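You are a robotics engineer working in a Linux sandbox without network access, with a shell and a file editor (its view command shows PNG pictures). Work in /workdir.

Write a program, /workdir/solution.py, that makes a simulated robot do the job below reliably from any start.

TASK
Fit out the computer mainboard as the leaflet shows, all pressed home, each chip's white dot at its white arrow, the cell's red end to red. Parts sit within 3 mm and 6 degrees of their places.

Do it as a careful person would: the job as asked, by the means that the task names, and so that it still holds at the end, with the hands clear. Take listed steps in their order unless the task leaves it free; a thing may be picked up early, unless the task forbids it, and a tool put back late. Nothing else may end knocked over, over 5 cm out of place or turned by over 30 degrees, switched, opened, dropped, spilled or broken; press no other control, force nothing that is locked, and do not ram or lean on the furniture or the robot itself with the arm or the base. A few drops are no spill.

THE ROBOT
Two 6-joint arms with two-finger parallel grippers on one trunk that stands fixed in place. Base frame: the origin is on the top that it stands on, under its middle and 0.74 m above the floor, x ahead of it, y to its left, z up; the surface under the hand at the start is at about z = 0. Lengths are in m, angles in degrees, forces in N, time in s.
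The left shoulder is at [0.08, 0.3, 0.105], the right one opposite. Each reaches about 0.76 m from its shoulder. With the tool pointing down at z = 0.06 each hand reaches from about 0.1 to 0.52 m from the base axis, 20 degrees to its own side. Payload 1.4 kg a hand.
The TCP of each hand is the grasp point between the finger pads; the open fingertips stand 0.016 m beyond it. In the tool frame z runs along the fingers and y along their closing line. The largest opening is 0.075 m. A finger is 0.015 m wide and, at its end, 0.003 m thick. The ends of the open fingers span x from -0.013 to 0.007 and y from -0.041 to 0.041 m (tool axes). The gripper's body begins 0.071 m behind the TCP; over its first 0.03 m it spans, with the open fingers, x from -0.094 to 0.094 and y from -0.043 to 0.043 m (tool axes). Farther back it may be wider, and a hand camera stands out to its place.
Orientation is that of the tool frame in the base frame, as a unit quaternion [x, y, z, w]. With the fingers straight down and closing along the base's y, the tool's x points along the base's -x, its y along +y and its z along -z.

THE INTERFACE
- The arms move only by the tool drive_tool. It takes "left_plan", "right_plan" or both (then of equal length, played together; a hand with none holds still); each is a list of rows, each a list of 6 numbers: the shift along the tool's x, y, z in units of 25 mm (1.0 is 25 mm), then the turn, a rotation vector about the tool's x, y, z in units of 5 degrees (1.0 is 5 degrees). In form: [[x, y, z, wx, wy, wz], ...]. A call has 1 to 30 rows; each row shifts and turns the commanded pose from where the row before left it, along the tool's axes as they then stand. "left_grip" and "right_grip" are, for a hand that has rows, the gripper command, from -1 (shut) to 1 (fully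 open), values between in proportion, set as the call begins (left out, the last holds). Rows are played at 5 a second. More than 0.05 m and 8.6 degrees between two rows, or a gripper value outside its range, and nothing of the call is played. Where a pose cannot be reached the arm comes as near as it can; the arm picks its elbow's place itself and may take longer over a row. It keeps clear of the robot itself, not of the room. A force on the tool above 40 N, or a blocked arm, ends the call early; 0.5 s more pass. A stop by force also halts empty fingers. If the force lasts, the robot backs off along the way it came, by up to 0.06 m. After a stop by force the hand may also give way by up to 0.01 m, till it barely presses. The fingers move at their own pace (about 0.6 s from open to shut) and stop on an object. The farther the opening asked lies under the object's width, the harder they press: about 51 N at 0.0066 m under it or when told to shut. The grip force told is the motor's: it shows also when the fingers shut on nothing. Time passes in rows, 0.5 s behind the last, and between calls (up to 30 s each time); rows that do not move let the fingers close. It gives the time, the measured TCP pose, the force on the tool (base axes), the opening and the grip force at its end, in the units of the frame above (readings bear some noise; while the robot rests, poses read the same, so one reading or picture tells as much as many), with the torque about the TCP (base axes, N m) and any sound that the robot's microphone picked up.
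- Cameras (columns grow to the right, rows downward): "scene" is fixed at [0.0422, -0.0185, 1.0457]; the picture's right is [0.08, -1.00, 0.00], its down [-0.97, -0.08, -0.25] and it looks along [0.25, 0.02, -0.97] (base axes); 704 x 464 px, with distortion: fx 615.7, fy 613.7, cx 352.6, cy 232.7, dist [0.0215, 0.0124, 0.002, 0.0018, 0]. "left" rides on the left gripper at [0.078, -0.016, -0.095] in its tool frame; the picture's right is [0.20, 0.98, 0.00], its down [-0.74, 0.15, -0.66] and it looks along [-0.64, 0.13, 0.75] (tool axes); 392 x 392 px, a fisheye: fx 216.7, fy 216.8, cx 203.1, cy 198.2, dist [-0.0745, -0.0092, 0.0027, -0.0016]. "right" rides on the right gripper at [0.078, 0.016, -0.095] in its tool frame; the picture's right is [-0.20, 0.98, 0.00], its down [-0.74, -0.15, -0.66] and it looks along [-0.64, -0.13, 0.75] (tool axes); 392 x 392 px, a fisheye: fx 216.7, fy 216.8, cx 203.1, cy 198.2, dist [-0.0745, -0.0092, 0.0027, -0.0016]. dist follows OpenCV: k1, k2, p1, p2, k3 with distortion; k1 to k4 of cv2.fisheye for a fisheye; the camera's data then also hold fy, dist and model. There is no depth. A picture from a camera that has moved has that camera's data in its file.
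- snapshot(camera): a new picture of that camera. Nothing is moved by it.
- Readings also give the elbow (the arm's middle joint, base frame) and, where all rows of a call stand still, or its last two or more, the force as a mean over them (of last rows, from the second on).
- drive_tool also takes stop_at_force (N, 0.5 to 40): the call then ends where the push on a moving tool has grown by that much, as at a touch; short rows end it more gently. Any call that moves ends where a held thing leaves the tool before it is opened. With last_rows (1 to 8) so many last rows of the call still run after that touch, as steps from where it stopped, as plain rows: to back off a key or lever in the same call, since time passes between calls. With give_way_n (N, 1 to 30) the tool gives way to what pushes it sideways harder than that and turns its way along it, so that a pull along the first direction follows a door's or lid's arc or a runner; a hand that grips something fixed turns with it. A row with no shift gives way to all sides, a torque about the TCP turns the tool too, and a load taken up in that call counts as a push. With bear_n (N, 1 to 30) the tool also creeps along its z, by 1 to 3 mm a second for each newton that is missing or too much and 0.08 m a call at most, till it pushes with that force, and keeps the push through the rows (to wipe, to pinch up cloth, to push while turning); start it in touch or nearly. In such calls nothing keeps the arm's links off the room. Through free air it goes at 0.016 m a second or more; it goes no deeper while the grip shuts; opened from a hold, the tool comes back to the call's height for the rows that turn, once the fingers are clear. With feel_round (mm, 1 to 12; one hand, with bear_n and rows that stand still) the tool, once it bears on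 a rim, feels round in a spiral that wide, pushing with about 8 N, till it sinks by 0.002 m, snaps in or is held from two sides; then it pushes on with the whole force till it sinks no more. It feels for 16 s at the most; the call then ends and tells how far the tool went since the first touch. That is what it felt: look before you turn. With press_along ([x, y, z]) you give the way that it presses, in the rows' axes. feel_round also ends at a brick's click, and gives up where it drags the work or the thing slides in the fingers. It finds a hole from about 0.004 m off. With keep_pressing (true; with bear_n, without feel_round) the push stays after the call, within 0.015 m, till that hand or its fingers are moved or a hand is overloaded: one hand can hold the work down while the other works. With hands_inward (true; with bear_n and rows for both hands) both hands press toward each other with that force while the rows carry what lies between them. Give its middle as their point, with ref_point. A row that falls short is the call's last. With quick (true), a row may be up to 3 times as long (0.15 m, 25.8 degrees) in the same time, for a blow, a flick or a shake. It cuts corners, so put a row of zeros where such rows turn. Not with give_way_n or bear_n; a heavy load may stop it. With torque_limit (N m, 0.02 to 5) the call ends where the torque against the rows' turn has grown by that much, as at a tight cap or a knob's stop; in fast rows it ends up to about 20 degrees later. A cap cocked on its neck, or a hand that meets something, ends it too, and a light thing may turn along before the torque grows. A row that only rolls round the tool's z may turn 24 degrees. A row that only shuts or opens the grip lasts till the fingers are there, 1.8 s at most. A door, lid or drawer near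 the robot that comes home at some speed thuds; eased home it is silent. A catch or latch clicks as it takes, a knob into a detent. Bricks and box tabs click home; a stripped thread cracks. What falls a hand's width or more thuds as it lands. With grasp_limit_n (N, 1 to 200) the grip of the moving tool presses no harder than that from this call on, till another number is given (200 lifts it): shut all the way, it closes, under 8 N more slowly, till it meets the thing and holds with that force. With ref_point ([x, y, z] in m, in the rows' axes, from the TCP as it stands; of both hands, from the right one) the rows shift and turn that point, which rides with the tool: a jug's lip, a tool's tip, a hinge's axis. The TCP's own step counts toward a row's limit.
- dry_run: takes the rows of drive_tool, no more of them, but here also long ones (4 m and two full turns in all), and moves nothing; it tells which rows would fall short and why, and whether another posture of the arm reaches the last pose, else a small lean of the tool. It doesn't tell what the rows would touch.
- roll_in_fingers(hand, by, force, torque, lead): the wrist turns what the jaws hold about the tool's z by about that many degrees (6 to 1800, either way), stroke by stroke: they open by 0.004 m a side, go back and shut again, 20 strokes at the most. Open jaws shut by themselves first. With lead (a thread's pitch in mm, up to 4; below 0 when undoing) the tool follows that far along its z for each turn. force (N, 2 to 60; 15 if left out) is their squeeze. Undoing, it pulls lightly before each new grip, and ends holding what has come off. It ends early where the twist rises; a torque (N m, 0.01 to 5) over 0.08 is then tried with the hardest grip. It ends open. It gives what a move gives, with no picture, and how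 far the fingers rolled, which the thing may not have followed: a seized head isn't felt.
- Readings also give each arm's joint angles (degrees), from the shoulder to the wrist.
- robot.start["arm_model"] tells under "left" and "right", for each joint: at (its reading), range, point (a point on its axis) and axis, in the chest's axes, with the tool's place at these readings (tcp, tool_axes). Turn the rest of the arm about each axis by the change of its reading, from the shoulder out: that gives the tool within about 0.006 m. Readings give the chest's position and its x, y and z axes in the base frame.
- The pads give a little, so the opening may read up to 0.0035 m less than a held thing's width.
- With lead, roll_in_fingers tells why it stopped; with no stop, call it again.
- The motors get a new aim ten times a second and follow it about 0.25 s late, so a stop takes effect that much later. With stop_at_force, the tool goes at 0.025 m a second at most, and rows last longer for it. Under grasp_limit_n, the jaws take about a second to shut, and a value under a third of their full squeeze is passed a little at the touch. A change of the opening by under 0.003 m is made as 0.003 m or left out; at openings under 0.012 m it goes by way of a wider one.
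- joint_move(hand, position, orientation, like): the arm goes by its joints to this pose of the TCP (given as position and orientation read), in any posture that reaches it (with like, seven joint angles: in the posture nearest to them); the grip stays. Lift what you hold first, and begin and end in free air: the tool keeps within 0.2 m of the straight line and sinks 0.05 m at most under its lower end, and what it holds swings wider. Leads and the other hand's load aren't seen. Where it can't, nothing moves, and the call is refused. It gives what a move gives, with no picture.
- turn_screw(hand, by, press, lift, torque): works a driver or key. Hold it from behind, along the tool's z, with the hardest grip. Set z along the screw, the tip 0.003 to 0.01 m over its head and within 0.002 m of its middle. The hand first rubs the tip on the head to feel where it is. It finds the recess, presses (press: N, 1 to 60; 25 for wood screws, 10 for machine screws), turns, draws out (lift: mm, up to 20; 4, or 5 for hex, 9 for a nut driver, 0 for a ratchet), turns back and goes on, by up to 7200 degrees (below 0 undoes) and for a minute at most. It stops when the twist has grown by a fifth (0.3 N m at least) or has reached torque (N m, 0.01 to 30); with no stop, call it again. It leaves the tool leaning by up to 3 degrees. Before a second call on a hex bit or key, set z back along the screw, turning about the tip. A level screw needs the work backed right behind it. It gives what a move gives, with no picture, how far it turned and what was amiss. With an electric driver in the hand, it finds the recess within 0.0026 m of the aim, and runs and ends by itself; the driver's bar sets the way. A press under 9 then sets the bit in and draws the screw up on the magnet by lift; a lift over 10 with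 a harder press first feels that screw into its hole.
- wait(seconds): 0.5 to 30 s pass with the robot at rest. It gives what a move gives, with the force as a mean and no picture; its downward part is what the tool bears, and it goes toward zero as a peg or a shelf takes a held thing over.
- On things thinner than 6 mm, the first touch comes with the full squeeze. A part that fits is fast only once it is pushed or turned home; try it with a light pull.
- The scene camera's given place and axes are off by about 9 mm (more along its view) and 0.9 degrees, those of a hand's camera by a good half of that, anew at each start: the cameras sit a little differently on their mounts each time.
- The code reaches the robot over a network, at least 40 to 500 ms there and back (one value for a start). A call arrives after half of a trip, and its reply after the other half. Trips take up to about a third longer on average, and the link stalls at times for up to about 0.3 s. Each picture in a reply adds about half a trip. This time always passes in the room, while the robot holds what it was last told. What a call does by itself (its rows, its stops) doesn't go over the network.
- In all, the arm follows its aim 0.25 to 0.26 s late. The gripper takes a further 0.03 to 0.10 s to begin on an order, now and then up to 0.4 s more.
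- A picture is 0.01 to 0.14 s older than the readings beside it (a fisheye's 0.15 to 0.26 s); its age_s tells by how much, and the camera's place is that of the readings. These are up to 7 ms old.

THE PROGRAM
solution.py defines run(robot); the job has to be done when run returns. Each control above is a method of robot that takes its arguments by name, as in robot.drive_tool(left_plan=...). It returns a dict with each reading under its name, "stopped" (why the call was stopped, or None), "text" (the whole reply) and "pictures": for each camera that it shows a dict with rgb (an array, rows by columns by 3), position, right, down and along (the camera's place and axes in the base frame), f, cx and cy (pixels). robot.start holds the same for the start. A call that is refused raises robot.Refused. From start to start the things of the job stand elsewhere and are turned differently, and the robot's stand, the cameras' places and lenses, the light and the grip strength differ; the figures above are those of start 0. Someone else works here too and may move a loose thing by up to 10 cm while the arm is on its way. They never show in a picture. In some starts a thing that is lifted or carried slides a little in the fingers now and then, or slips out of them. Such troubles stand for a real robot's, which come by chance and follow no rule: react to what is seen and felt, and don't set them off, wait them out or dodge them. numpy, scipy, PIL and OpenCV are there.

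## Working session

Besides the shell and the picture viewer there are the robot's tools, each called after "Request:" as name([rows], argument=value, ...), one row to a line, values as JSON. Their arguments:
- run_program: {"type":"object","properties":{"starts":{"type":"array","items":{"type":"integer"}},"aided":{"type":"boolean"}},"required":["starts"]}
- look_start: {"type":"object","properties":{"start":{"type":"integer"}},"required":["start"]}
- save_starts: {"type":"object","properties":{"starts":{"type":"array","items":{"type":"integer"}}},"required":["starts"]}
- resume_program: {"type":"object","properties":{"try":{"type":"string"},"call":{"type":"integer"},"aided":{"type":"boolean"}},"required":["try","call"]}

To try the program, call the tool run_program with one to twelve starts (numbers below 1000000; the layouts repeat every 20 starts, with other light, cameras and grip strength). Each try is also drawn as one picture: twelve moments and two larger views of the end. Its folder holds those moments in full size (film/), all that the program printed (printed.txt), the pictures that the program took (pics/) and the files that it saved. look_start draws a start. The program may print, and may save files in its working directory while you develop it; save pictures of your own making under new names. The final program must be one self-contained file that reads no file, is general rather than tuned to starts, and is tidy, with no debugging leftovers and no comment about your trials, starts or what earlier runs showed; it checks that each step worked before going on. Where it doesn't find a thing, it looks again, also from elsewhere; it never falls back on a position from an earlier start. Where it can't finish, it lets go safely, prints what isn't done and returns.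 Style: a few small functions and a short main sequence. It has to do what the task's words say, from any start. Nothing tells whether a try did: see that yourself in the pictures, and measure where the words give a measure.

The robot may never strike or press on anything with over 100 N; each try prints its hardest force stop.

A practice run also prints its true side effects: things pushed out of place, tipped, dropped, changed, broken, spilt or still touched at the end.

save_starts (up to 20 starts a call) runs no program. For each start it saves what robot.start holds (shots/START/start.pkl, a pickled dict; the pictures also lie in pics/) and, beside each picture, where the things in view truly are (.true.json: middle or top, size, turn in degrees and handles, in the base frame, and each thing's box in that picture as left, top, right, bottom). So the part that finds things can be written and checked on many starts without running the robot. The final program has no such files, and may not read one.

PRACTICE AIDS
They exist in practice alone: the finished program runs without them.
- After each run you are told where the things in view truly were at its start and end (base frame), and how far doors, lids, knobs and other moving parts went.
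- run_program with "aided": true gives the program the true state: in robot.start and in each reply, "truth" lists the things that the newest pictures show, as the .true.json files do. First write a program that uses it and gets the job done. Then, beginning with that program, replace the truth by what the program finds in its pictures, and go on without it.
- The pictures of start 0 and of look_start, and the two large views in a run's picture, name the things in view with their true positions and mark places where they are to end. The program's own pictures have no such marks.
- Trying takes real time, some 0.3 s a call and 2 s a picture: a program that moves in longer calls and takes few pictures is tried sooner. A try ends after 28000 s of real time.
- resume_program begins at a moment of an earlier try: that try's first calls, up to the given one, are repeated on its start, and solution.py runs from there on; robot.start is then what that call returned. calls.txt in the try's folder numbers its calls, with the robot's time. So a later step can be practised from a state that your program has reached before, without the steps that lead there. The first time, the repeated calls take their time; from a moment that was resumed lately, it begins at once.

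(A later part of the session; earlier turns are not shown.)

Request:
run_program(starts=[20,21,22,23,24,25,27,29,32,33,34,38], aided=true)

```text
start 20: the program ran to its end; ended at 1047 s after 732 calls; force stops 0; side effects: none; picture: runs/014_start20/film.png
truly, at the start (base frame, m): processor chip middle [0.393, 0.258, 0.024], turned -90.0 degrees; video chip middle [0.323, 0.346, 0.024], turned -90.0 degrees; clock crystal middle [0.253, 0.346, 0.024], turned -90.0 degrees; red-spot program chip middle [0.323, 0.258, 0.024], turned -90.0 degrees; blue-spot program chip middle [0.393, 0.346, 0.024], turned -90.0 degrees; sound chip middle [0.463, 0.258, 0.024], turned -90.0 degrees; port chip middle [0.463, 0.346, 0.024], turned -90.0 degrees; port chip middle [0.253, 0.258, 0.024], turned 90.0 degrees; clock cell middle [0.477, -0.209, 0.027], turned -90.0 degrees; ceramic fuse middle [0.482, -0.294, 0.026], turned -90.0 degrees; modulator can middle [0.394, -0.345, 0.021], turned -175.0 degrees; memory module middle [0.243, -0.229, 0.024], turned -90.0 degrees; memory module middle [0.282, -0.229, 0.024], turned -90.0 degrees; memory module middle [0.321, -0.229, 0.024], turned -90.0 degrees; memory module middle [0.36, -0.229, 0.024], turned -90.0 degrees; heat sink middle [0.195, -0.231, 0.016], turned -139.0 degrees
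truly, at the end (base frame, m): processor chip middle [0.411, 0.134, 0.033], turned -91.0 degrees; clock crystal middle [0.411, -0.004, 0.033], turned -91.0 degrees; red-spot program chip middle [0.363, 0.142, 0.033], turned -90.0 degrees; blue-spot program chip middle [0.363, 0.082, 0.033], turned -90.0 degrees; sound chip middle [0.363, 0.022, 0.033], turned -91.0 degrees; port chip middle [0.315, 0.134, 0.033], turned -91.0 degrees; port chip middle [0.315, 0.056, 0.033], turned -90.0 degrees; clock cell middle [0.415, -0.042, 0.038], turned -90.0 degrees; ceramic fuse middle [0.313, 0.003, 0.038], turned -90.0 degrees; modulator can middle [0.421, -0.093, 0.041], turned -89.0 degrees; memory module middle [0.318, -0.069, 0.039], turned -90.0 degrees; memory module middle [0.362, -0.069, 0.039], turned -90.0 degrees; memory module middle [0.34, -0.069, 0.039], turned -90.0 degrees; memory module middle [0.296, -0.069, 0.039], turned -90.0 degrees; heat sink middle [0.411, 0.056, 0.043], turned 90.0 degrees; computer mainboard middle [0.363, 0.026, 0.027], turned -90.0 degrees
clock crystal top press 154
heat sink top press 658
heat sink top press 672
heat sink: it does not snap in [694]
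All parts are fitted.
calls 732 looks 123 time 1046 cpu 57 dry 50

start 21: the program ran to its end; ended at 1036 s after 616 calls; force stops 0; side effects: none; picture: runs/014_start21/film.png
truly, at the start (base frame, m): processor chip middle [0.343, 0.308, 0.024], turned -90.0 degrees; video chip middle [0.273, 0.396, 0.024], turned -90.0 degrees; clock crystal middle [0.203, 0.396, 0.024], turned -90.0 degrees; red-spot program chip middle [0.273, 0.308, 0.024], turned -90.0 degrees; blue-spot program chip middle [0.343, 0.396, 0.024], turned -90.0 degrees; sound chip middle [0.413, 0.308, 0.024], turned -90.0 degrees; port chip middle [0.413, 0.396, 0.024], turned -90.0 degrees; port chip middle [0.203, 0.308, 0.024], turned 90.0 degrees; clock cell middle [0.427, -0.159, 0.027], turned -90.0 degrees; ceramic fuse middle [0.432, -0.244, 0.026], turned -90.0 degrees; modulator can middle [0.343, -0.265, 0.027], turned -15.0 degrees; memory module middle [0.193, -0.179, 0.024], turned -90.0 degrees; memory module middle [0.232, -0.179, 0.024], turned -90.0 degrees; memory module middle [0.271, -0.179, 0.024], turned -90.0 degrees; memory module middle [0.31, -0.179, 0.024], turned -90.0 degrees; heat sink middle [0.479, -0.191, 0.016], turned 160.0 degrees
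truly, at the end (base frame, m): processor chip middle [0.361, 0.184, 0.033], turned -90.0 degrees; video chip middle [0.361, 0.106, 0.033], turned -90.0 degrees; clock crystal middle [0.361, 0.046, 0.033], turned -90.0 degrees; red-spot program chip middle [0.313, 0.192, 0.033], turned -89.0 degrees; blue-spot program chip middle [0.313, 0.132, 0.033], turned -90.0 degrees; sound chip middle [0.313, 0.072, 0.033], turned -90.0 degrees; port chip middle [0.265, 0.184, 0.033], turned -90.0 degrees; port chip middle [0.265, 0.106, 0.033], turned -90.0 degrees; clock cell middle [0.365, 0.008, 0.039], turned -90.0 degrees; ceramic fuse middle [0.263, 0.053, 0.038], turned -90.0 degrees; modulator can middle [0.371, -0.043, 0.041], turned -90.0 degrees; memory module middle [0.246, -0.019, 0.039], turned -90.0 degrees; memory module middle [0.29, -0.019, 0.039], turned -90.0 degrees; memory module middle [0.268, -0.019, 0.039], turned -90.0 degrees; memory module middle [0.312, -0.019, 0.039], turned -90.0 degrees; heat sink middle [0.361, 0.106, 0.043], turned -91.0 degrees
fuse top press 493
All parts are fitted.
calls 616 looks 104 time 1036 cpu 40 dry 69

start 22: the program ran to its end; ended at 1560 s after 1138 calls; force stops 1, the hardest at 40 N; side effects: none; picture: runs/014_start22/film.png
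truly, at the start (base frame, m): processor chip middle [0.393, 0.158, 0.024], turned -90.0 degrees; video chip middle [0.323, 0.246, 0.024], turned -90.0 degrees; clock crystal middle [0.253, 0.246, 0.024], turned -90.0 degrees; red-spot program chip middle [0.323, 0.158, 0.024], turned -90.0 degrees; blue-spot program chip middle [0.393, 0.246, 0.024], turned -90.0 degrees; sound chip middle [0.463, 0.158, 0.024], turned -90.0 degrees; port chip middle [0.463, 0.246, 0.024], turned -90.0 degrees; port chip middle [0.253, 0.158, 0.024], turned 90.0 degrees; clock cell middle [0.477, -0.309, 0.027], turned -90.0 degrees; ceramic fuse middle [0.482, -0.394, 0.026], turned -90.0 degrees; modulator can middle [0.291, -0.436, 0.023], turned -39.0 degrees; memory module middle [0.243, -0.329, 0.024], turned -90.0 degrees; memory module middle [0.282, -0.329, 0.024], turned -90.0 degrees; memory module middle [0.321, -0.329, 0.024], turned -90.0 degrees; memory module middle [0.36, -0.329, 0.024], turned -90.0 degrees; heat sink middle [0.395, -0.457, 0.016], turned -93.0 degrees
truly, at the end (base frame, m): processor chip middle [0.41, 0.035, 0.033], turned -90.0 degrees; video chip middle [0.409, -0.043, 0.033], turned -90.0 degrees; clock crystal middle [0.41, -0.103, 0.033], turned -90.0 degrees; red-spot program chip middle [0.362, 0.043, 0.033], turned -90.0 degrees; blue-spot program chip middle [0.362, -0.017, 0.033], turned -90.0 degrees; sound chip middle [0.362, -0.077, 0.033], turned -90.0 degrees; port chip middle [0.314, 0.035, 0.033], turned -90.0 degrees; port chip middle [0.314, -0.043, 0.033], turned -91.0 degrees; clock cell middle [0.414, -0.141, 0.038], turned -90.0 degrees; ceramic fuse middle [0.312, -0.096, 0.038], turned 89.0 degrees; modulator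 can middle [0.419, -0.192, 0.041], turned -91.0 degrees; memory module middle [0.294, -0.168, 0.039], turned -90.0 degrees; memory module middle [0.338, -0.168, 0.039], turned -90.0 degrees; memory module middle [0.316, -0.169, 0.039], turned -90.0 degrees; memory module middle [0.248, -0.068, 0.016], turned 88.0 degrees; heat sink middle [0.409, -0.043, 0.043], turned 90.0 degrees
clock crystal: the left arm was stopped (stopped in row 9 (left hand): the arm was blocked (hand on something outside); the commanded pose is now the measured one) [155]
clock crystal top press 191
right port chip top press 351
right port chip top press 362
right port chip: it does not snap in [374]
left port chip: it lies otherwise than it seemed [413]
left port chip top press 447
memory module 1 top press 496
memory module 1 top press 506
memory module 1: the right arm was stopped (stopped in row 4 (right hand): the force on the tool passed its limit at 40 N (the readings are from after the stop); the commanded pose is now the measured one) [514]
memory module 1: no way to take hold of it [553]
fuse: it does not go into its socket [1009]
memory module 1: no way to take hold of it [1137]
Not fitted: memory module 1
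calls 1138 looks 181 time 1560 cpu 69 dry 41

start 23: the program ran to its end; ended at 1120 s after 733 calls; force stops 1, the hardest at 40 N; side effects: none; picture: runs/014_start23/film.png
truly, at the start (base frame, m): processor chip middle [0.393, 0.258, 0.024], turned -90.0 degrees; video chip middle [0.323, 0.346, 0.024], turned -90.0 degrees; clock crystal middle [0.253, 0.346, 0.024], turned -90.0 degrees; red-spot program chip middle [0.323, 0.258, 0.024], turned -90.0 degrees; blue-spot program chip middle [0.393, 0.346, 0.024], turned -90.0 degrees; sound chip middle [0.463, 0.258, 0.024], turned -90.0 degrees; port chip middle [0.463, 0.346, 0.024], turned -90.0 degrees; port chip middle [0.253, 0.258, 0.024], turned 90.0 degrees; clock cell middle [0.477, -0.209, 0.027], turned -90.0 degrees; ceramic fuse middle [0.482, -0.294, 0.026], turned -90.0 degrees; modulator can middle [0.451, -0.401, 0.012], turned -131.0 degrees; memory module middle [0.243, -0.229, 0.024], turned -90.0 degrees; memory module middle [0.282, -0.229, 0.024], turned -90.0 degrees; memory module middle [0.321, -0.229, 0.024], turned -90.0 degrees; memory module middle [0.36, -0.229, 0.024], turned -90.0 degrees; heat sink middle [0.263, -0.325, 0.021], turned -105.0 degrees
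truly, at the end (base frame, m): processor chip middle [0.411, 0.134, 0.033], turned -90.0 degrees; video chip middle [0.411, 0.056, 0.033], turned -90.0 degrees; clock crystal middle [0.411, -0.004, 0.033], turned -90.0 degrees; red-spot program chip middle [0.363, 0.142, 0.033], turned -90.0 degrees; blue-spot program chip middle [0.363, 0.082, 0.033], turned -90.0 degrees; sound chip middle [0.363, 0.022, 0.033], turned -90.0 degrees; port chip middle [0.315, 0.134, 0.033], turned -90.0 degrees; port chip middle [0.315, 0.056, 0.033], turned -90.0 degrees; clock cell middle [0.415, -0.042, 0.038], turned -90.0 degrees; ceramic fuse middle [0.313, 0.003, 0.038], turned -91.0 degrees; modulator can middle [0.421, -0.093, 0.041], turned -90.0 degrees; memory module middle [0.318, -0.069, 0.039], turned -90.0 degrees; memory module middle [0.34, -0.069, 0.039], turned -90.0 degrees; memory module middle [0.362, -0.069, 0.039], turned -90.0 degrees; memory module middle [0.296, -0.069, 0.039], turned -90.0 degrees; heat sink middle [0.411, 0.056, 0.043], turned 90.0 degrees
cell top press 557
cell: the right arm was stopped (stopped in row 6 (right hand): the force on the tool passed its limit at 40 N (the readings are from after the stop); the commanded pose is now the measured one) [564]
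cell: no way to take hold of it [570]
cell: no way to take hold of it [732]
Not fitted: cell
calls 733 looks 117 time 1120 cpu 57 dry 56

start 24: the program ran to its end; ended at 810 s after 614 calls; force stops 0; side effects: none; picture: runs/014_start24/film.png
truly, at the start (base frame, m): processor chip middle [0.393, 0.258, 0.024], turned -90.0 degrees; video chip middle [0.323, 0.346, 0.024], turned -90.0 degrees; clock crystal middle [0.253, 0.346, 0.024], turned -90.0 degrees; red-spot program chip middle [0.323, 0.258, 0.024], turned -90.0 degrees; blue-spot program chip middle [0.393, 0.346, 0.024], turned -90.0 degrees; sound chip middle [0.463, 0.258, 0.024], turned -90.0 degrees; port chip middle [0.463, 0.346, 0.024], turned -90.0 degrees; port chip middle [0.253, 0.258, 0.024], turned 90.0 degrees; clock cell middle [0.477, -0.209, 0.027], turned -90.0 degrees; ceramic fuse middle [0.482, -0.294, 0.026], turned -90.0 degrees; modulator can middle [0.312, -0.326, 0.023], turned 144.0 degrees; memory module middle [0.243, -0.229, 0.024], turned -90.0 degrees; memory module middle [0.282, -0.229, 0.024], turned -90.0 degrees; memory module middle [0.321, -0.229, 0.024], turned -90.0 degrees; memory module middle [0.36, -0.229, 0.024], turned -90.0 degrees; heat sink middle [0.394, -0.252, 0.023], turned 86.0 degrees
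truly, at the end (base frame, m): processor chip middle [0.411, 0.134, 0.033], turned -90.0 degrees; video chip middle [0.411, 0.056, 0.033], turned -90.0 degrees; clock crystal middle [0.411, -0.004, 0.033], turned -90.0 degrees; red-spot program chip middle [0.363, 0.142, 0.033], turned -90.0 degrees; blue-spot program chip middle [0.363, 0.082, 0.033], turned -90.0 degrees; sound chip middle [0.363, 0.022, 0.033], turned -90.0 degrees; port chip middle [0.315, 0.134, 0.033], turned -90.0 degrees; port chip middle [0.315, 0.056, 0.033], turned -91.0 degrees; clock cell middle [0.415, -0.042, 0.038], turned -90.0 degrees; ceramic fuse middle [0.313, 0.003, 0.038], turned -90.0 degrees; modulator can middle [0.421, -0.093, 0.041], turned -91.0 degrees; memory module middle [0.34, -0.069, 0.039], turned -90.0 degrees; memory module middle [0.362, -0.069, 0.039], turned -90.0 degrees; memory module middle [0.318, -0.069, 0.039], turned -90.0 degrees; memory module middle [0.296, -0.069, 0.039], turned -90.0 degrees; heat sink middle [0.411, 0.056, 0.043], turned 90.0 degrees
processor top press 72
clock crystal top press 161
All parts are fitted.
calls 614 looks 104 time 810 cpu 42 dry 52

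start 25: the program ran to its end; ended at 1009 s after 755 calls; force stops 0; side effects: none; picture: runs/014_start25/film.png
truly, at the start (base frame, m): processor chip middle [0.393, 0.158, 0.024], turned -90.0 degrees; video chip middle [0.323, 0.246, 0.024], turned -90.0 degrees; clock crystal middle [0.253, 0.246, 0.024], turned -90.0 degrees; red-spot program chip middle [0.323, 0.158, 0.024], turned -90.0 degrees; blue-spot program chip middle [0.393, 0.246, 0.024], turned -90.0 degrees; sound chip middle [0.463, 0.158, 0.024], turned -90.0 degrees; port chip middle [0.463, 0.246, 0.024], turned -90.0 degrees; port chip middle [0.253, 0.158, 0.024], turned 90.0 degrees; clock cell middle [0.477, -0.309, 0.027], turned -90.0 degrees; ceramic fuse middle [0.482, -0.394, 0.026], turned -90.0 degrees; modulator can middle [0.358, -0.438, 0.023], turned 118.0 degrees; memory module middle [0.243, -0.329, 0.024], turned -90.0 degrees; memory module middle [0.282, -0.329, 0.024], turned -90.0 degrees; memory module middle [0.321, -0.329, 0.024], turned -90.0 degrees; memory module middle [0.36, -0.329, 0.024], turned -90.0 degrees; heat sink middle [0.187, -0.409, 0.01], turned -74.0 degrees
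truly, at the end (base frame, m): processor chip middle [0.411, 0.034, 0.033], turned -90.0 degrees; video chip middle [0.411, -0.044, 0.033], turned -90.0 degrees; clock crystal middle [0.411, -0.104, 0.033], turned -90.0 degrees; red-spot program chip middle [0.363, 0.042, 0.033], turned -90.0 degrees; blue-spot program chip middle [0.363, -0.018, 0.033], turned -90.0 degrees; sound chip middle [0.363, -0.078, 0.033], turned -90.0 degrees; port chip middle [0.315, 0.034, 0.033], turned -90.0 degrees; port chip middle [0.315, -0.044, 0.033], turned -91.0 degrees; clock cell middle [0.415, -0.142, 0.039], turned -90.0 degrees; ceramic fuse middle [0.313, -0.097, 0.038], turned -90.0 degrees; modulator can middle [0.421, -0.193, 0.041], turned -90.0 degrees; memory module middle [0.34, -0.169, 0.039], turned -90.0 degrees; memory module middle [0.362, -0.169, 0.039], turned -90.0 degrees; memory module middle [0.318, -0.168, 0.039], turned -90.0 degrees; memory module middle [0.296, -0.169, 0.039], turned -90.0 degrees; heat sink middle [0.411, -0.044, 0.043], turned -90.0 degrees
clock crystal: the left arm was stopped (stopped in row 9 (left hand): the arm was blocked (hand on something outside); the commanded pose is now the measured one) [165]
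sound chip: the left arm was stopped (out of reach) [299]
heat sink: the fingers missed it [642]
heat sink: it no longer lies where it was seen [661]
All parts are fitted.
calls 755 looks 138 time 1009 cpu 71 dry 69

start 27: the program ran to its end; ended at 1221 s after 850 calls; force stops 0; side effects: none; picture: runs/014_start27/film.png
truly, at the start (base frame, m): processor chip middle [0.393, 0.258, 0.024], turned -90.0 degrees; video chip middle [0.323, 0.346, 0.024], turned -90.0 degrees; clock crystal middle [0.253, 0.346, 0.024], turned -90.0 degrees; red-spot program chip middle [0.323, 0.258, 0.024], turned -90.0 degrees; blue-spot program chip middle [0.393, 0.346, 0.024], turned -90.0 degrees; sound chip middle [0.463, 0.258, 0.024], turned -90.0 degrees; port chip middle [0.463, 0.346, 0.024], turned -90.0 degrees; port chip middle [0.253, 0.258, 0.024], turned 90.0 degrees; clock cell middle [0.477, -0.209, 0.027], turned -90.0 degrees; ceramic fuse middle [0.482, -0.294, 0.026], turned -90.0 degrees; modulator can middle [0.263, -0.321, 0.023], turned 101.0 degrees; memory module middle [0.243, -0.229, 0.024], turned -90.0 degrees; memory module middle [0.282, -0.229, 0.024], turned -90.0 degrees; memory module middle [0.321, -0.229, 0.024], turned -90.0 degrees; memory module middle [0.36, -0.229, 0.024], turned -90.0 degrees; heat sink middle [0.525, -0.296, 0.01], turned 84.0 degrees
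truly, at the end (base frame, m): processor chip middle [0.411, 0.134, 0.033], turned -90.0 degrees; video chip middle [0.411, 0.056, 0.033], turned -90.0 degrees; clock crystal middle [0.411, -0.004, 0.033], turned -91.0 degrees; red-spot program chip middle [0.363, 0.142, 0.033], turned -90.0 degrees; blue-spot program chip middle [0.363, 0.082, 0.033], turned -90.0 degrees; sound chip middle [0.363, 0.022, 0.033], turned -90.0 degrees; port chip middle [0.315, 0.056, 0.033], turned -90.0 degrees; port chip middle [0.315, 0.134, 0.033], turned -90.0 degrees; clock cell middle [0.415, -0.042, 0.039], turned -90.0 degrees; ceramic fuse middle [0.313, 0.003, 0.038], turned -90.0 degrees; modulator can middle [0.421, -0.093, 0.041], turned -90.0 degrees; memory module middle [0.34, -0.069, 0.039], turned -90.0 degrees; memory module middle [0.296, -0.069, 0.039], turned -90.0 degrees; memory module middle [0.362, -0.069, 0.039], turned -90.0 degrees; memory module middle [0.318, -0.069, 0.039], turned -90.0 degrees; heat sink middle [0.411, 0.056, 0.043], turned -90.0 degrees
heat sink: it is nowhere to be seen [775]
All parts are fitted.
calls 850 looks 187 time 1221 cpu 88 dry 77

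start 29: the program ran to its end; ended at 989 s after 582 calls; force stops 0; side effects: none; picture: runs/014_start29/film.png
truly, at the start (base frame, m): processor chip middle [0.393, 0.258, 0.024], turned -90.0 degrees; video chip middle [0.323, 0.346, 0.024], turned -90.0 degrees; clock crystal middle [0.253, 0.346, 0.024], turned -90.0 degrees; red-spot program chip middle [0.323, 0.258, 0.024], turned -90.0 degrees; blue-spot program chip middle [0.393, 0.346, 0.024], turned -90.0 degrees; sound chip middle [0.463, 0.258, 0.024], turned -90.0 degrees; port chip middle [0.463, 0.346, 0.024], turned -90.0 degrees; port chip middle [0.253, 0.258, 0.024], turned 90.0 degrees; clock cell middle [0.477, -0.209, 0.027], turned -90.0 degrees; ceramic fuse middle [0.482, -0.294, 0.026], turned -90.0 degrees; modulator can middle [0.402, -0.254, 0.023], turned -6.0 degrees; memory module middle [0.243, -0.229, 0.024], turned -90.0 degrees; memory module middle [0.282, -0.229, 0.024], turned -90.0 degrees; memory module middle [0.321, -0.229, 0.024], turned -90.0 degrees; memory module middle [0.36, -0.229, 0.024], turned -90.0 degrees; heat sink middle [0.219, -0.06, 0.02], turned 24.0 degrees
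truly, at the end (base frame, m): processor chip middle [0.411, 0.134, 0.033], turned -90.0 degrees; clock crystal middle [0.411, -0.004, 0.033], turned -90.0 degrees; red-spot program chip middle [0.363, 0.142, 0.033], turned -90.0 degrees; blue-spot program chip middle [0.363, 0.082, 0.033], turned -90.0 degrees; sound chip middle [0.363, 0.022, 0.033], turned -90.0 degrees; port chip middle [0.315, 0.134, 0.033], turned -90.0 degrees; port chip middle [0.315, 0.056, 0.033], turned -90.0 degrees; clock cell middle [0.415, -0.042, 0.039], turned -90.0 degrees; ceramic fuse middle [0.313, 0.003, 0.038], turned -90.0 degrees; modulator can middle [0.421, -0.093, 0.041], turned -90.0 degrees; memory module middle [0.34, -0.069, 0.039], turned -90.0 degrees; memory module middle [0.362, -0.069, 0.039], turned -90.0 degrees; memory module middle [0.318, -0.069, 0.039], turned -90.0 degrees; memory module middle [0.296, -0.069, 0.039], turned -90.0 degrees; heat sink middle [0.411, 0.056, 0.043], turned 90.0 degrees; computer mainboard middle [0.363, 0.026, 0.027], turned -90.0 degrees
All parts are fitted.
calls 582 looks 102 time 988 cpu 41 dry 40

start 32: the program ran to its end; ended at 1169 s after 827 calls; force stops 0; side effects: none; picture: runs/014_start32/film.png
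truly, at the start (base frame, m): processor chip middle [0.393, 0.308, 0.024], turned -90.0 degrees; video chip middle [0.323, 0.396, 0.024], turned -90.0 degrees; clock crystal middle [0.253, 0.396, 0.024], turned -90.0 degrees; red-spot program chip middle [0.323, 0.308, 0.024], turned -90.0 degrees; blue-spot program chip middle [0.393, 0.396, 0.024], turned -90.0 degrees; sound chip middle [0.463, 0.308, 0.024], turned -90.0 degrees; port chip middle [0.463, 0.396, 0.024], turned -90.0 degrees; port chip middle [0.253, 0.308, 0.024], turned 90.0 degrees; clock cell middle [0.477, -0.159, 0.027], turned -90.0 degrees; ceramic fuse middle [0.482, -0.244, 0.026], turned -90.0 degrees; modulator can middle [0.188, -0.053, 0.009], turned -166.0 degrees; memory module middle [0.243, -0.179, 0.024], turned -90.0 degrees; memory module middle [0.282, -0.179, 0.024], turned -90.0 degrees; memory module middle [0.321, -0.179, 0.024], turned -90.0 degrees; memory module middle [0.36, -0.179, 0.024], turned -90.0 degrees; heat sink middle [0.358, -0.303, 0.017], turned 47.0 degrees
truly, at the end (base frame, m): processor chip middle [0.411, 0.184, 0.033], turned -91.0 degrees; video chip middle [0.411, 0.106, 0.033], turned -90.0 degrees; clock crystal middle [0.411, 0.046, 0.033], turned -91.0 degrees; red-spot program chip middle [0.363, 0.192, 0.033], turned -90.0 degrees; blue-spot program chip middle [0.363, 0.132, 0.033], turned -91.0 degrees; sound chip middle [0.363, 0.072, 0.033], turned -91.0 degrees; port chip middle [0.315, 0.184, 0.033], turned -91.0 degrees; port chip middle [0.315, 0.106, 0.033], turned -90.0 degrees; clock cell middle [0.415, 0.008, 0.038], turned -90.0 degrees; ceramic fuse middle [0.313, 0.053, 0.038], turned -91.0 degrees; modulator can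 middle [0.421, -0.043, 0.041], turned -90.0 degrees; memory module middle [0.34, -0.019, 0.039], turned -90.0 degrees; memory module middle [0.318, -0.019, 0.039], turned -90.0 degrees; memory module middle [0.362, -0.019, 0.039], turned -90.0 degrees; memory module middle [0.296, -0.018, 0.039], turned -90.0 degrees; heat sink middle [0.411, 0.106, 0.043], turned -90.0 degrees
left port chip: it lies otherwise than it seemed [270]
modulator top press 620
heat sink: it no longer lies where it was seen [645]
heat sink: the fingers missed it [666]
All parts are fitted.
calls 827 looks 139 time 1169 cpu 67 dry 64

start 33: the program ran to its end; ended at 933 s after 720 calls; force stops 0; side effects: none; picture: runs/014_start33/film.png
truly, at the start (base frame, m): processor chip middle [0.343, 0.158, 0.024], turned -90.0 degrees; video chip middle [0.273, 0.246, 0.024], turned -90.0 degrees; clock crystal middle [0.203, 0.246, 0.024], turned -90.0 degrees; red-spot program chip middle [0.273, 0.158, 0.024], turned -90.0 degrees; blue-spot program chip middle [0.343, 0.246, 0.024], turned -90.0 degrees; sound chip middle [0.413, 0.158, 0.024], turned -90.0 degrees; port chip middle [0.413, 0.246, 0.024], turned -90.0 degrees; port chip middle [0.203, 0.158, 0.024], turned 90.0 degrees; clock cell middle [0.427, -0.309, 0.027], turned -90.0 degrees; ceramic fuse middle [0.432, -0.394, 0.026], turned -90.0 degrees; modulator can middle [0.299, -0.455, 0.017], turned -51.0 degrees; memory module middle [0.193, -0.329, 0.024], turned -90.0 degrees; memory module middle [0.232, -0.329, 0.024], turned -90.0 degrees; memory module middle [0.271, -0.329, 0.024], turned -90.0 degrees; memory module middle [0.31, -0.329, 0.024], turned -90.0 degrees; heat sink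 middle [0.355, -0.356, 0.023], turned 151.0 degrees
truly, at the end (base frame, m): processor chip middle [0.361, 0.034, 0.033], turned -90.0 degrees; video chip middle [0.361, -0.044, 0.033], turned -90.0 degrees; clock crystal middle [0.361, -0.104, 0.033], turned -90.0 degrees; red-spot program chip middle [0.313, 0.042, 0.033], turned -90.0 degrees; blue-spot program chip middle [0.313, -0.018, 0.033], turned -90.0 degrees; sound chip middle [0.313, -0.078, 0.033], turned -90.0 degrees; port chip middle [0.265, 0.034, 0.033], turned -91.0 degrees; port chip middle [0.265, -0.044, 0.033], turned -90.0 degrees; clock cell middle [0.365, -0.142, 0.038], turned -90.0 degrees; ceramic fuse middle [0.263, -0.097, 0.038], turned -90.0 degrees; modulator can middle [0.371, -0.193, 0.041], turned -90.0 degrees; memory module middle [0.246, -0.168, 0.039], turned -90.0 degrees; memory module middle [0.312, -0.168, 0.039], turned -90.0 degrees; memory module middle [0.29, -0.168, 0.039], turned -90.0 degrees; memory module middle [0.268, -0.169, 0.039], turned -90.0 degrees; heat sink middle [0.361, -0.044, 0.043], turned -90.0 degrees
clock crystal top press 157
right port chip top press 295
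heat sink top press 664
heat sink top press 676
heat sink: it does not snap in [688]
All parts are fitted.
calls 720 looks 120 time 933 cpu 52 dry 67

start 34: the program ran to its end; ended at 845 s after 650 calls; force stops 0; side effects: none; picture: runs/014_start34/film.png
truly, at the start (base frame, m): processor chip middle [0.393, 0.258, 0.024], turned -90.0 degrees; video chip middle [0.323, 0.346, 0.024], turned -90.0 degrees; clock crystal middle [0.253, 0.346, 0.024], turned -90.0 degrees; red-spot program chip middle [0.323, 0.258, 0.024], turned -90.0 degrees; blue-spot program chip middle [0.393, 0.346, 0.024], turned -90.0 degrees; sound chip middle [0.463, 0.258, 0.024], turned -90.0 degrees; port chip middle [0.463, 0.346, 0.024], turned -90.0 degrees; port chip middle [0.253, 0.258, 0.024], turned 90.0 degrees; clock cell middle [0.477, -0.209, 0.027], turned -90.0 degrees; ceramic fuse middle [0.482, -0.294, 0.026], turned -90.0 degrees; modulator can middle [0.345, -0.349, 0.019], turned 39.0 degrees; memory module middle [0.243, -0.229, 0.024], turned -90.0 degrees; memory module middle [0.282, -0.229, 0.024], turned -90.0 degrees; memory module middle [0.321, -0.229, 0.024], turned -90.0 degrees; memory module middle [0.36, -0.229, 0.024], turned -90.0 degrees; heat sink middle [0.256, -0.307, 0.023], turned -21.0 degrees
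truly, at the end (base frame, m): processor chip middle [0.411, 0.134, 0.033], turned -90.0 degrees; video chip middle [0.411, 0.056, 0.033], turned -90.0 degrees; clock crystal middle [0.411, -0.004, 0.033], turned -90.0 degrees; red-spot program chip middle [0.363, 0.142, 0.033], turned -90.0 degrees; blue-spot program chip middle [0.363, 0.082, 0.033], turned -90.0 degrees; sound chip middle [0.363, 0.022, 0.033], turned -90.0 degrees; port chip middle [0.315, 0.134, 0.033], turned -90.0 degrees; port chip middle [0.315, 0.056, 0.033], turned -90.0 degrees; clock cell middle [0.415, -0.042, 0.038], turned -90.0 degrees; ceramic fuse middle [0.313, 0.003, 0.038], turned -90.0 degrees; modulator can middle [0.421, -0.093, 0.041], turned -90.0 degrees; memory module middle [0.362, -0.069, 0.039], turned -90.0 degrees; memory module middle [0.34, -0.069, 0.039], turned -90.0 degrees; memory module middle [0.318, -0.069, 0.039], turned -90.0 degrees; memory module middle [0.296, -0.069, 0.039], turned -90.0 degrees; heat sink middle [0.411, 0.056, 0.043], turned -90.0 degrees
processor top press 69
cell top press 528
modulator top press 583
All parts are fitted.
calls 650 looks 108 time 845 cpu 45 dry 57

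start 38: the program ran to its end; ended at 1122 s after 735 calls; force stops 0; side effects: none; picture: runs/014_start38/film.png
truly, at the start (base frame, m): processor chip middle [0.393, 0.258, 0.024], turned -90.0 degrees; video chip middle [0.323, 0.346, 0.024], turned -90.0 degrees; clock crystal middle [0.253, 0.346, 0.024], turned -90.0 degrees; red-spot program chip middle [0.323, 0.258, 0.024], turned -90.0 degrees; blue-spot program chip middle [0.393, 0.346, 0.024], turned -90.0 degrees; sound chip middle [0.463, 0.258, 0.024], turned -90.0 degrees; port chip middle [0.463, 0.346, 0.024], turned -90.0 degrees; port chip middle [0.253, 0.258, 0.024], turned 90.0 degrees; clock cell middle [0.477, -0.209, 0.027], turned -90.0 degrees; ceramic fuse middle [0.482, -0.294, 0.026], turned -90.0 degrees; modulator can middle [0.305, -0.317, 0.023], turned 87.0 degrees; memory module middle [0.243, -0.229, 0.024], turned -90.0 degrees; memory module middle [0.282, -0.229, 0.024], turned -90.0 degrees; memory module middle [0.321, -0.229, 0.024], turned -90.0 degrees; memory module middle [0.36, -0.229, 0.024], turned -90.0 degrees; heat sink middle [0.517, -0.354, 0.009], turned 45.0 degrees
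truly, at the end (base frame, m): processor chip middle [0.411, 0.134, 0.033], turned -90.0 degrees; video chip middle [0.411, 0.056, 0.033], turned -90.0 degrees; clock crystal middle [0.411, -0.004, 0.033], turned -91.0 degrees; red-spot program chip middle [0.363, 0.142, 0.033], turned -90.0 degrees; blue-spot program chip middle [0.363, 0.082, 0.033], turned -90.0 degrees; sound chip middle [0.363, 0.022, 0.033], turned -90.0 degrees; port chip middle [0.315, 0.134, 0.033], turned -90.0 degrees; port chip middle [0.315, 0.056, 0.033], turned -90.0 degrees; clock cell middle [0.415, -0.042, 0.038], turned -90.0 degrees; ceramic fuse middle [0.313, 0.003, 0.038], turned -90.0 degrees; modulator can middle [0.421, -0.093, 0.041], turned -90.0 degrees; memory module middle [0.318, -0.068, 0.039], turned -90.0 degrees; memory module middle [0.362, -0.069, 0.039], turned -90.0 degrees; memory module middle [0.34, -0.069, 0.039], turned -90.0 degrees; memory module middle [0.296, -0.069, 0.039], turned -90.0 degrees; heat sink middle [0.411, 0.056, 0.043], turned 90.0 degrees
modulator top press 545
modulator top press 553
modulator: it does not snap in [566]
All parts are fitted.
calls 735 looks 119 time 1122 cpu 49 dry 50
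```

```bash
cd /workdir && cat src/f_job.py
```

```text
# ---------------------------------------------------------------- looking around

def park(arm):
    if abs(arm.aim - arm.parked).max() > 0.5:
        arm.travel(arm.parked)


def bring(arm, joints, opening=None):
    """Move an arm a long way, after the other one has made room."""
    for other in arm.scene.arms:
        if other is not arm:
            park(other)
    arm.travel(joints, opening)


def go_to_see(arms, target, height, yaw=0):
    """Hold a hand that high over the target, turned by about that yaw from its reach; gives the arm, or None."""
    ways = [(arm, target[:2] - arm.foot) for arm in arms]
    for lean, turn, (arm, way) in product((0, -12, 12, -24, -36), (0, 25, -25, 50, -50), sorted(ways, key=lambda w: norm(w[1]))):
        T = upright(*target, np.degrees(np.arctan2(way[1], way[0])) + yaw + turn, lean) @ pose(-12, 0, -height)
        joints = arm.joints_for(T, 3)
        if joints is not None and hand_room(T[None], 75, arm.surroundings(), most=16.0)[0] > 9 and arm.folds_clear(joints):
            bring(arm, joints, 75)
            return arm
    return None


def views_of(arms, sights):
    """Pictures of the sights, each given as x, y, z, the hand's height above that and its yaw."""
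    arms_there = (go_to_see(arms, np.array(sight[:3], float), *sight[3:]) for sight in sights)
    return [arm.look() for arm in arms_there if arm]


def quality_of(part, Ts, views, scene):
    """How well the colours in the views bear out each of these poses of a part, from -1 to 1."""
    return part.looks.quality(np.array(Ts), views, [evidence(view, part.looks.colours, scene.known(part)) for view in views])


def shows_there(quality, fit):
    """Whether a part shows by its colours or, if these are faint, by its edges."""
    return quality > -0.3 or quality > -0.7 and fit > 0.4


def find_fingers(arm):
    """Take pictures of the open fingers over changing ground till their outline stands out."""
    views = [arm.snap()]
    for x, y in ((0, 250), (-50, 270), (40, 265), (-60, 200), (50, 200), (0, 330), (0, 150)):
        if go_to_see([arm], np.array([x, arm.sign * y, MAT_TOP]), 105):
            views.append(arm.snap())
            if len(views) > 3 and arm.fit_fingers(views, 1.1 - 0.1 * len(views)):
                return
    raise Trouble('the fingers are not recognised')


def find_board(scene):
    """Find the mat from where the arms stand, then let each arm learn its errors over the board."""
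    for lift, swing in ((0, 0), (10, 0), (10, 20)):
        for arm in scene.arms:
            arm.drive(arm.parked + [arm.sign * swing, -lift, 0, 0, 0, 0], opening=75)
        kit, quality = find_kit([arm.snap() for arm in scene.arms], (360, 0), 200, (0,))
        if quality > 0.15:
            break
    else:
        raise Trouble('the board is not in sight')
    for arm in scene.arms:
        arm.stand = inv(kit)
    for arm in scene.arms:
        find_fingers(arm)
        views = views_of([arm], [(0, arm.sign * 95, BOARD_TOP, 85, 0), (-15, arm.sign * 75, BOARD_TOP, 62, -60 * arm.sign)])
        if max([view.fit for view in views], default=0) < 0.45:
            raise Trouble('the board is not recognised')


def heed_dot(chip, views):
    """Turn a chip's pose round if the pictures show its dot at the other end."""
    chip.views = chip.views + views
    if chip.kind == 'chip' and dot_lead(chip, chip.views) < -1.5:
        chip.lay(chip.T @ HALF_TURN, chip.spread)


def sort_out(scene, kind, views):
    """Tell which of the parts of a kind lies on which rest, and which way round."""
    parts, rests = [part for part in scene.parts if part.kind == kind], np.array(RESTS[kind])
    for part in parts:
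        part.T = None
    fits = np.array([quality_of(part, [*rests, *rests @ HALF_TURN], views, scene).reshape(2, -1) for part in parts])
    for i, j in zip(*linear_sum_assignment(fits.max(1), maximize=True)):
        if fits[i, :, j].max() > -0.35:
            turned = kind != 'chip' and fits[i, 1, j] > fits[i, 0, j] + 0.05
            parts[i].lay(rests[j] @ HALF_TURN if turned else rests[j], ON_REST)
            heed_dot(parts[i], views)


def survey(scene):
    """Find the board, what lies on the rests beside it, and roughly where the other parts lie."""
    for kind, rests in RESTS.items():
        for part, rest in zip([part for part in scene.parts if part.kind == kind], rests):
            part.lay(rest, ON_REST)
    find_board(scene)
    right = views_of(scene.arms[1:], [(x, y, MAT_TOP, 95, yaw) for x, y, yaw in (
        (-150, -130, 0), (-130, -250, 0), (-70, -360, 0), (10, -260, 0), (60, -370, 0), (125, -280, 0))])
    left = views_of(scene.arms[:1], [(x, y, 28, 75, 0) for x, y in ((55, 270), (-25, 300), (-85, 270))])
    for kind in RESTS:
        sort_out(scene, kind, left if kind == 'chip' else right)
    for part in scene.parts:
        if part.kind not in RESTS:
            T, quality = lying(part, right, scene.known(), np.array([0, -270]), 220)
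            if quality > 0.15:
                part.lay(T)


def measured(scene, part, T, views):
    """A guess at a part's pose, fitted to the edges in the views: how well colours and edges fit, and the pose."""
    part.lay(T)
    off, _, fit, count = align(views, [part], scene.known(), part.pivot, LOOSE)
    T = about(part.pivot, off) @ part.T
    resting = grounded(part, T, skyline(scene.known(part)))
    rests = part.kind == 'chip' and abs(resting - T).max() < 2
    return quality_of(part, [T], views, scene)[0], fit * min(count / 60, 1), resting if rests else T


def inspect(scene, part, T):
    """Look closely from three sides at what may be the part; tells whether it is."""
    before, middle = part.last, carry(T, part.middle[None])[0]
    part.lay(T)
    views = views_of(scene.arms, [(*middle, 68, yaw) for yaw in (-60, 0, 60)])
    found = lying(part, views, scene.known(part), middle, 30)[0]
    turned_over = found @ about(pose(z=part.faces[0].middle[2]), [0, 0, 0, 0, 180, 0])
    guesses = [T, found, grounded(part, turned_over, skyline(scene.known(part)))]
    guesses += [place for place in RESTS.get(part.kind, []) + part.homes if norm(place[:2, 3] - middle[:2]) < 25]
    quality, fit, T = max((measured(scene, part, guess, views) for guess in guesses), key=lambda found: sum(found[:2]))
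    if fit < 0.3 or quality + fit < 0.5:
        part.T, part.last = None, before
        return False
    flipped = part.kind == 'chip' and before is not None and T[:3, 1] @ before[:3, 1] < 0
    part.lay(T @ HALF_TURN if flipped else T, ON_REST)
    part.views = []
    heed_dot(part, views)
    return True


def hunt(scene, part):
    """Find a part: first where it was last seen, then farther and farther from there."""
    if part.T is not None and inspect(scene, part, part.T):
        return
    near = [] if part.last is None else [part.last[:2, 3]]
    places = np.array(list(product((-160, -30, 100), range(-375, 400, 125))), float)
    decoys = []
    for place in near + sorted(places, key=lambda place: norm(place - (near[0] if near else (0, -300)))):
        views = views_of(scene.arms, [(*place, MAT_TOP, 105, 0)])
        for _ in range(2 * len(views)):
            T, quality = lying(part, views, scene.known() + decoys, place, 105)
            if quality < 0.25:
                break
            if inspect(scene, part, T):
                return
            decoys.append(Thing([Solid(part.corners, VAGUE, 0)], T))
    raise DeadEnd('it is nowhere to be seen')


# ---------------------------------------------------------------- handling

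# How far a part may be from where it is thought to be: pushed aside, firm in the fingers, slid in the fingers.
NUDGED, FIRM, SLID = spread_of(6, 6, 0.5, 1, 1, 8), spread_of(0.7, 0.4, 0.6, 0.4, 1.2, 0.5), spread_of(3, 0.4, 2, 0.4, 8, 0.5)
NUDGES = (0, 0), (0, 0), (-0.9, 0), (0.9, 0), (0, 1.2), (0, -1.2), (-1.7, 0), (1.7, 0)


def hover(arm, H, opening=None):
    """Bring the tool to a safe height over the pose H."""
    height = next((height for height in (HOVER, 27) if arm.joints_for(approach(H, height), 1.5) is not None), 20)
    bring(arm, arm.goal(approach(H, height)), opening)


def recheck(arm, part, planned):
    """Look at a part that is about to be gripped, and correct its pose."""
    view = arm.look()
    T, fit = refit(view, part, arm.scene.known(part), part.pivot, part.spread, NUDGED)
    if not shows_there(quality_of(part, [T], [view], arm.scene)[0], fit):
        part.T = None
        raise Trouble('it no longer lies where it was seen')
    part.lay(T, part.spread)
    heed_dot(part, [view])
    if norm(carry(part.T, part.corners) - carry(planned, part.corners), axis=1).max() > 5:
        part.spread = None
        raise Trouble('it lies otherwise than it seemed')


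def pick(arm, part, grip):
    planned = part.T
    hover(arm, part.T @ grip.T, max(45, grip.width + GAPE))
    recheck(arm, part, planned)
    arm.go(approach(part.T @ grip.T, 16), opening=grip.width + GAPE)
    recheck(arm, part, planned)
    H = part.T @ grip.T
    arm.settle(approach(H, 6), (1.2, 1.2, 2, 2, 2, 2), 3)
    arm.settle(H, (0.9, 0.9, 0.5, 2, 2, 1.5), 12)
    arm.drive(opening=0, rest=4)
    arm.part, arm.width, part.T = part, grip.width, None
    arm.held = poses(step(arm.T, H) * [1, 0, 1, 0, 1, 0]) @ inv(grip.T)
    if not arm.holds:
        release(arm)
        raise Trouble('the fingers missed it')
    arm.rise(HOVER)


def release(arm):
    part, arm.part = arm.part, None
    part.lay(arm.T @ arm.held)
    arm.drive(opening=max(arm.width, arm.opening) + GAPE - 1, rest=3)
    arm.rise(30)


def look_at_load(arm):
    """Learn where the hand is, and how the part sits in its fingers."""
    view = copy(arm.look())
    *view.hand, load = view.hand
    T, fit = refit(view, load, arm.scene.known(), arm.T @ pose(z=TIP - 4), FIRM, SLID)
    if fit > 0.3:
        arm.held = inv(arm.T) @ T


def offset(arm, home):
    return (arm.T @ arm.held - home)[:3, 3]


def set_on(arm, home, height, slack=1.0):
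    """Lower the load from that height toward its home; tells whether it has kept straight over it."""
    for _ in range(4):
        arm.settle(pose(z=height) @ home @ inv(arm.held), slack * np.array([0.45, 0.6, 1.2, 1, 1, 0.6]), 12)
        arm.drive(arm.goal(pose(z=1) @ home @ inv(arm.held)) + arm.aim - arm.joints, pace=3, rest=1)
        if arm.snapped or (abs(offset(arm, home)[:2]) < slack * np.array([0.9, 1.3])).all():
            return True
    return False


def press(arm, part, home):
    """Press straight down, harder and harder while the part sinks and till it snaps in; tells whether it has entered."""
    start, point = arm.aim, carry(arm.held, np.array([part.faces[0].middle]))[0]
    for force in (9, 18, 26, 32):
        arm.drive(start + arm.push(arm.joints, point, force), pace=4)
        if force > 10 and (arm.snapped or offset(arm, home)[2] > 1.8):
            break
    arm.drive(arm.joints, pace=10, rest=1)
    if arm.part and not arm.snapped:
        look_at_load(arm)
    return arm.snapped or abs(offset(arm, home)).max() < max(2.6, part.rise - 1.8)


def press_on_top(arm, part, home):
    """Press a part that has entered its socket the rest of the way, with the shut fingertips."""
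    T, (x, y, _) = arm.T, part.faces[0].middle
    tip = carry(T, np.array([[np.clip(-150 * T[2, 0], -6, 6), 0, TIP]]))[0]
    arm.held = inv(pose(*carry(home, np.array([[x, y, part.high[:, 2].max()]]))[0] - tip) @ T) @ home
    arm.go(pose(z=12) @ home @ inv(arm.held), opening=0, rest=4)
    arm.look()
    if set_on(arm, home, 5, 1.6):
        press(arm, part, home)
    arm.rise(25)


def insert(arm, part, home):
    def over(height):
        return pose(z=height) @ home @ inv(arm.held)

    hover(arm, over(0))
    arm.snapped = False
    for nudge in NUDGES:
        arm.go(over(part.rise + 10))
        look_at_load(arm)
        arm.settle(over(part.rise + 4), (1, 1, 1.5, 1.5, 1.5, 1), 3)
        look_at_load(arm)
        if set_on(arm, pose(*nudge) @ home, part.rise + 0.3) and press(arm, part, pose(*nudge) @ home):
            break
    else:
        raise Trouble('it does not go into its socket')
    release(arm)
    for _ in range(2):
        if not arm.snapped:
            press_on_top(arm, part, home)
    part.lay(home)
    if not arm.snapped:
        raise Trouble('it does not snap in')
    if quality_of(part, [home], [arm.look()], arm.scene)[0] < -0.45:
        part.T = None
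        raise Trouble('it is not in its place')
    part.done, part.spread = True, ON_REST


def put_down(arm, T):
    hover(arm, T @ inv(arm.held))
    look_at_load(arm)
    arm.go(pose(z=10) @ T @ inv(arm.held))
    arm.settle(pose(z=5) @ T @ inv(arm.held), (0.7, 0.7, 1.5, 2, 2, 1), 4)
    arm.settle(pose(z=0.8) @ T @ inv(arm.held), (1, 1, 0.8, 3, 3, 3), 4)
    release(arm)


def back_off(arm, origin):
    """After trouble: lift the hand, and lay down what it still holds; a chip on the bare mat, else where it was."""
    try:
        arm.rise(15)
        if arm.part:
            part, grip = arm.part, Grip(inv(arm.held), arm.width, 0)
            spots = free_spots(arm, part, pose())[:150] if part.kind == 'chip' else []
            put_down(arm, next((T for T in spots if reaches(arm, T, grip) and has_room(arm, part, T, grip)), origin))
    except Trouble:
        if arm.part:
            release(arm)


def advance(scene, part):
    """Bring a part home, or a step nearer to it."""
    if part.T is None or part.spread is None:
        hunt(scene, part)
    origin, (arm, grip, target) = part.T, plan(scene.arms, part)
    try:
        pick(arm, part, grip)
        if any(target is home for home in part.homes):
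            insert(arm, part, target)
        else:
            put_down(arm, target)
    except Trouble:
        part.setbacks += 1
        back_off(arm, origin)
        raise


def attempt(subject, action, *arguments):
    """Do the action; gives the trouble that it ran into, if any."""
    try:
        action(*arguments)
    except Trouble as trouble:
        print(f'{subject}: {trouble}')
        return trouble


def fit(scene, part):
    for _ in range(7):
        if part.done or isinstance(attempt(part.name, advance, scene, part), DeadEnd):
            return


def run(robot):
    scene = Scene()
    scene.arms = [Arm(robot, side, scene) for side in ('left', 'right')]
    if not attempt('survey', survey, scene):
        for part in scene.parts * 2:
            if part.needs is None or part.needs.done:
                fit(scene, part)
    for arm in scene.arms:
        attempt('parking', park, arm)
    missing = [part.name for part in scene.parts if not part.done]
    print('Not fitted: ' + ', '.join(missing) if missing else 'All parts are fitted.')
```

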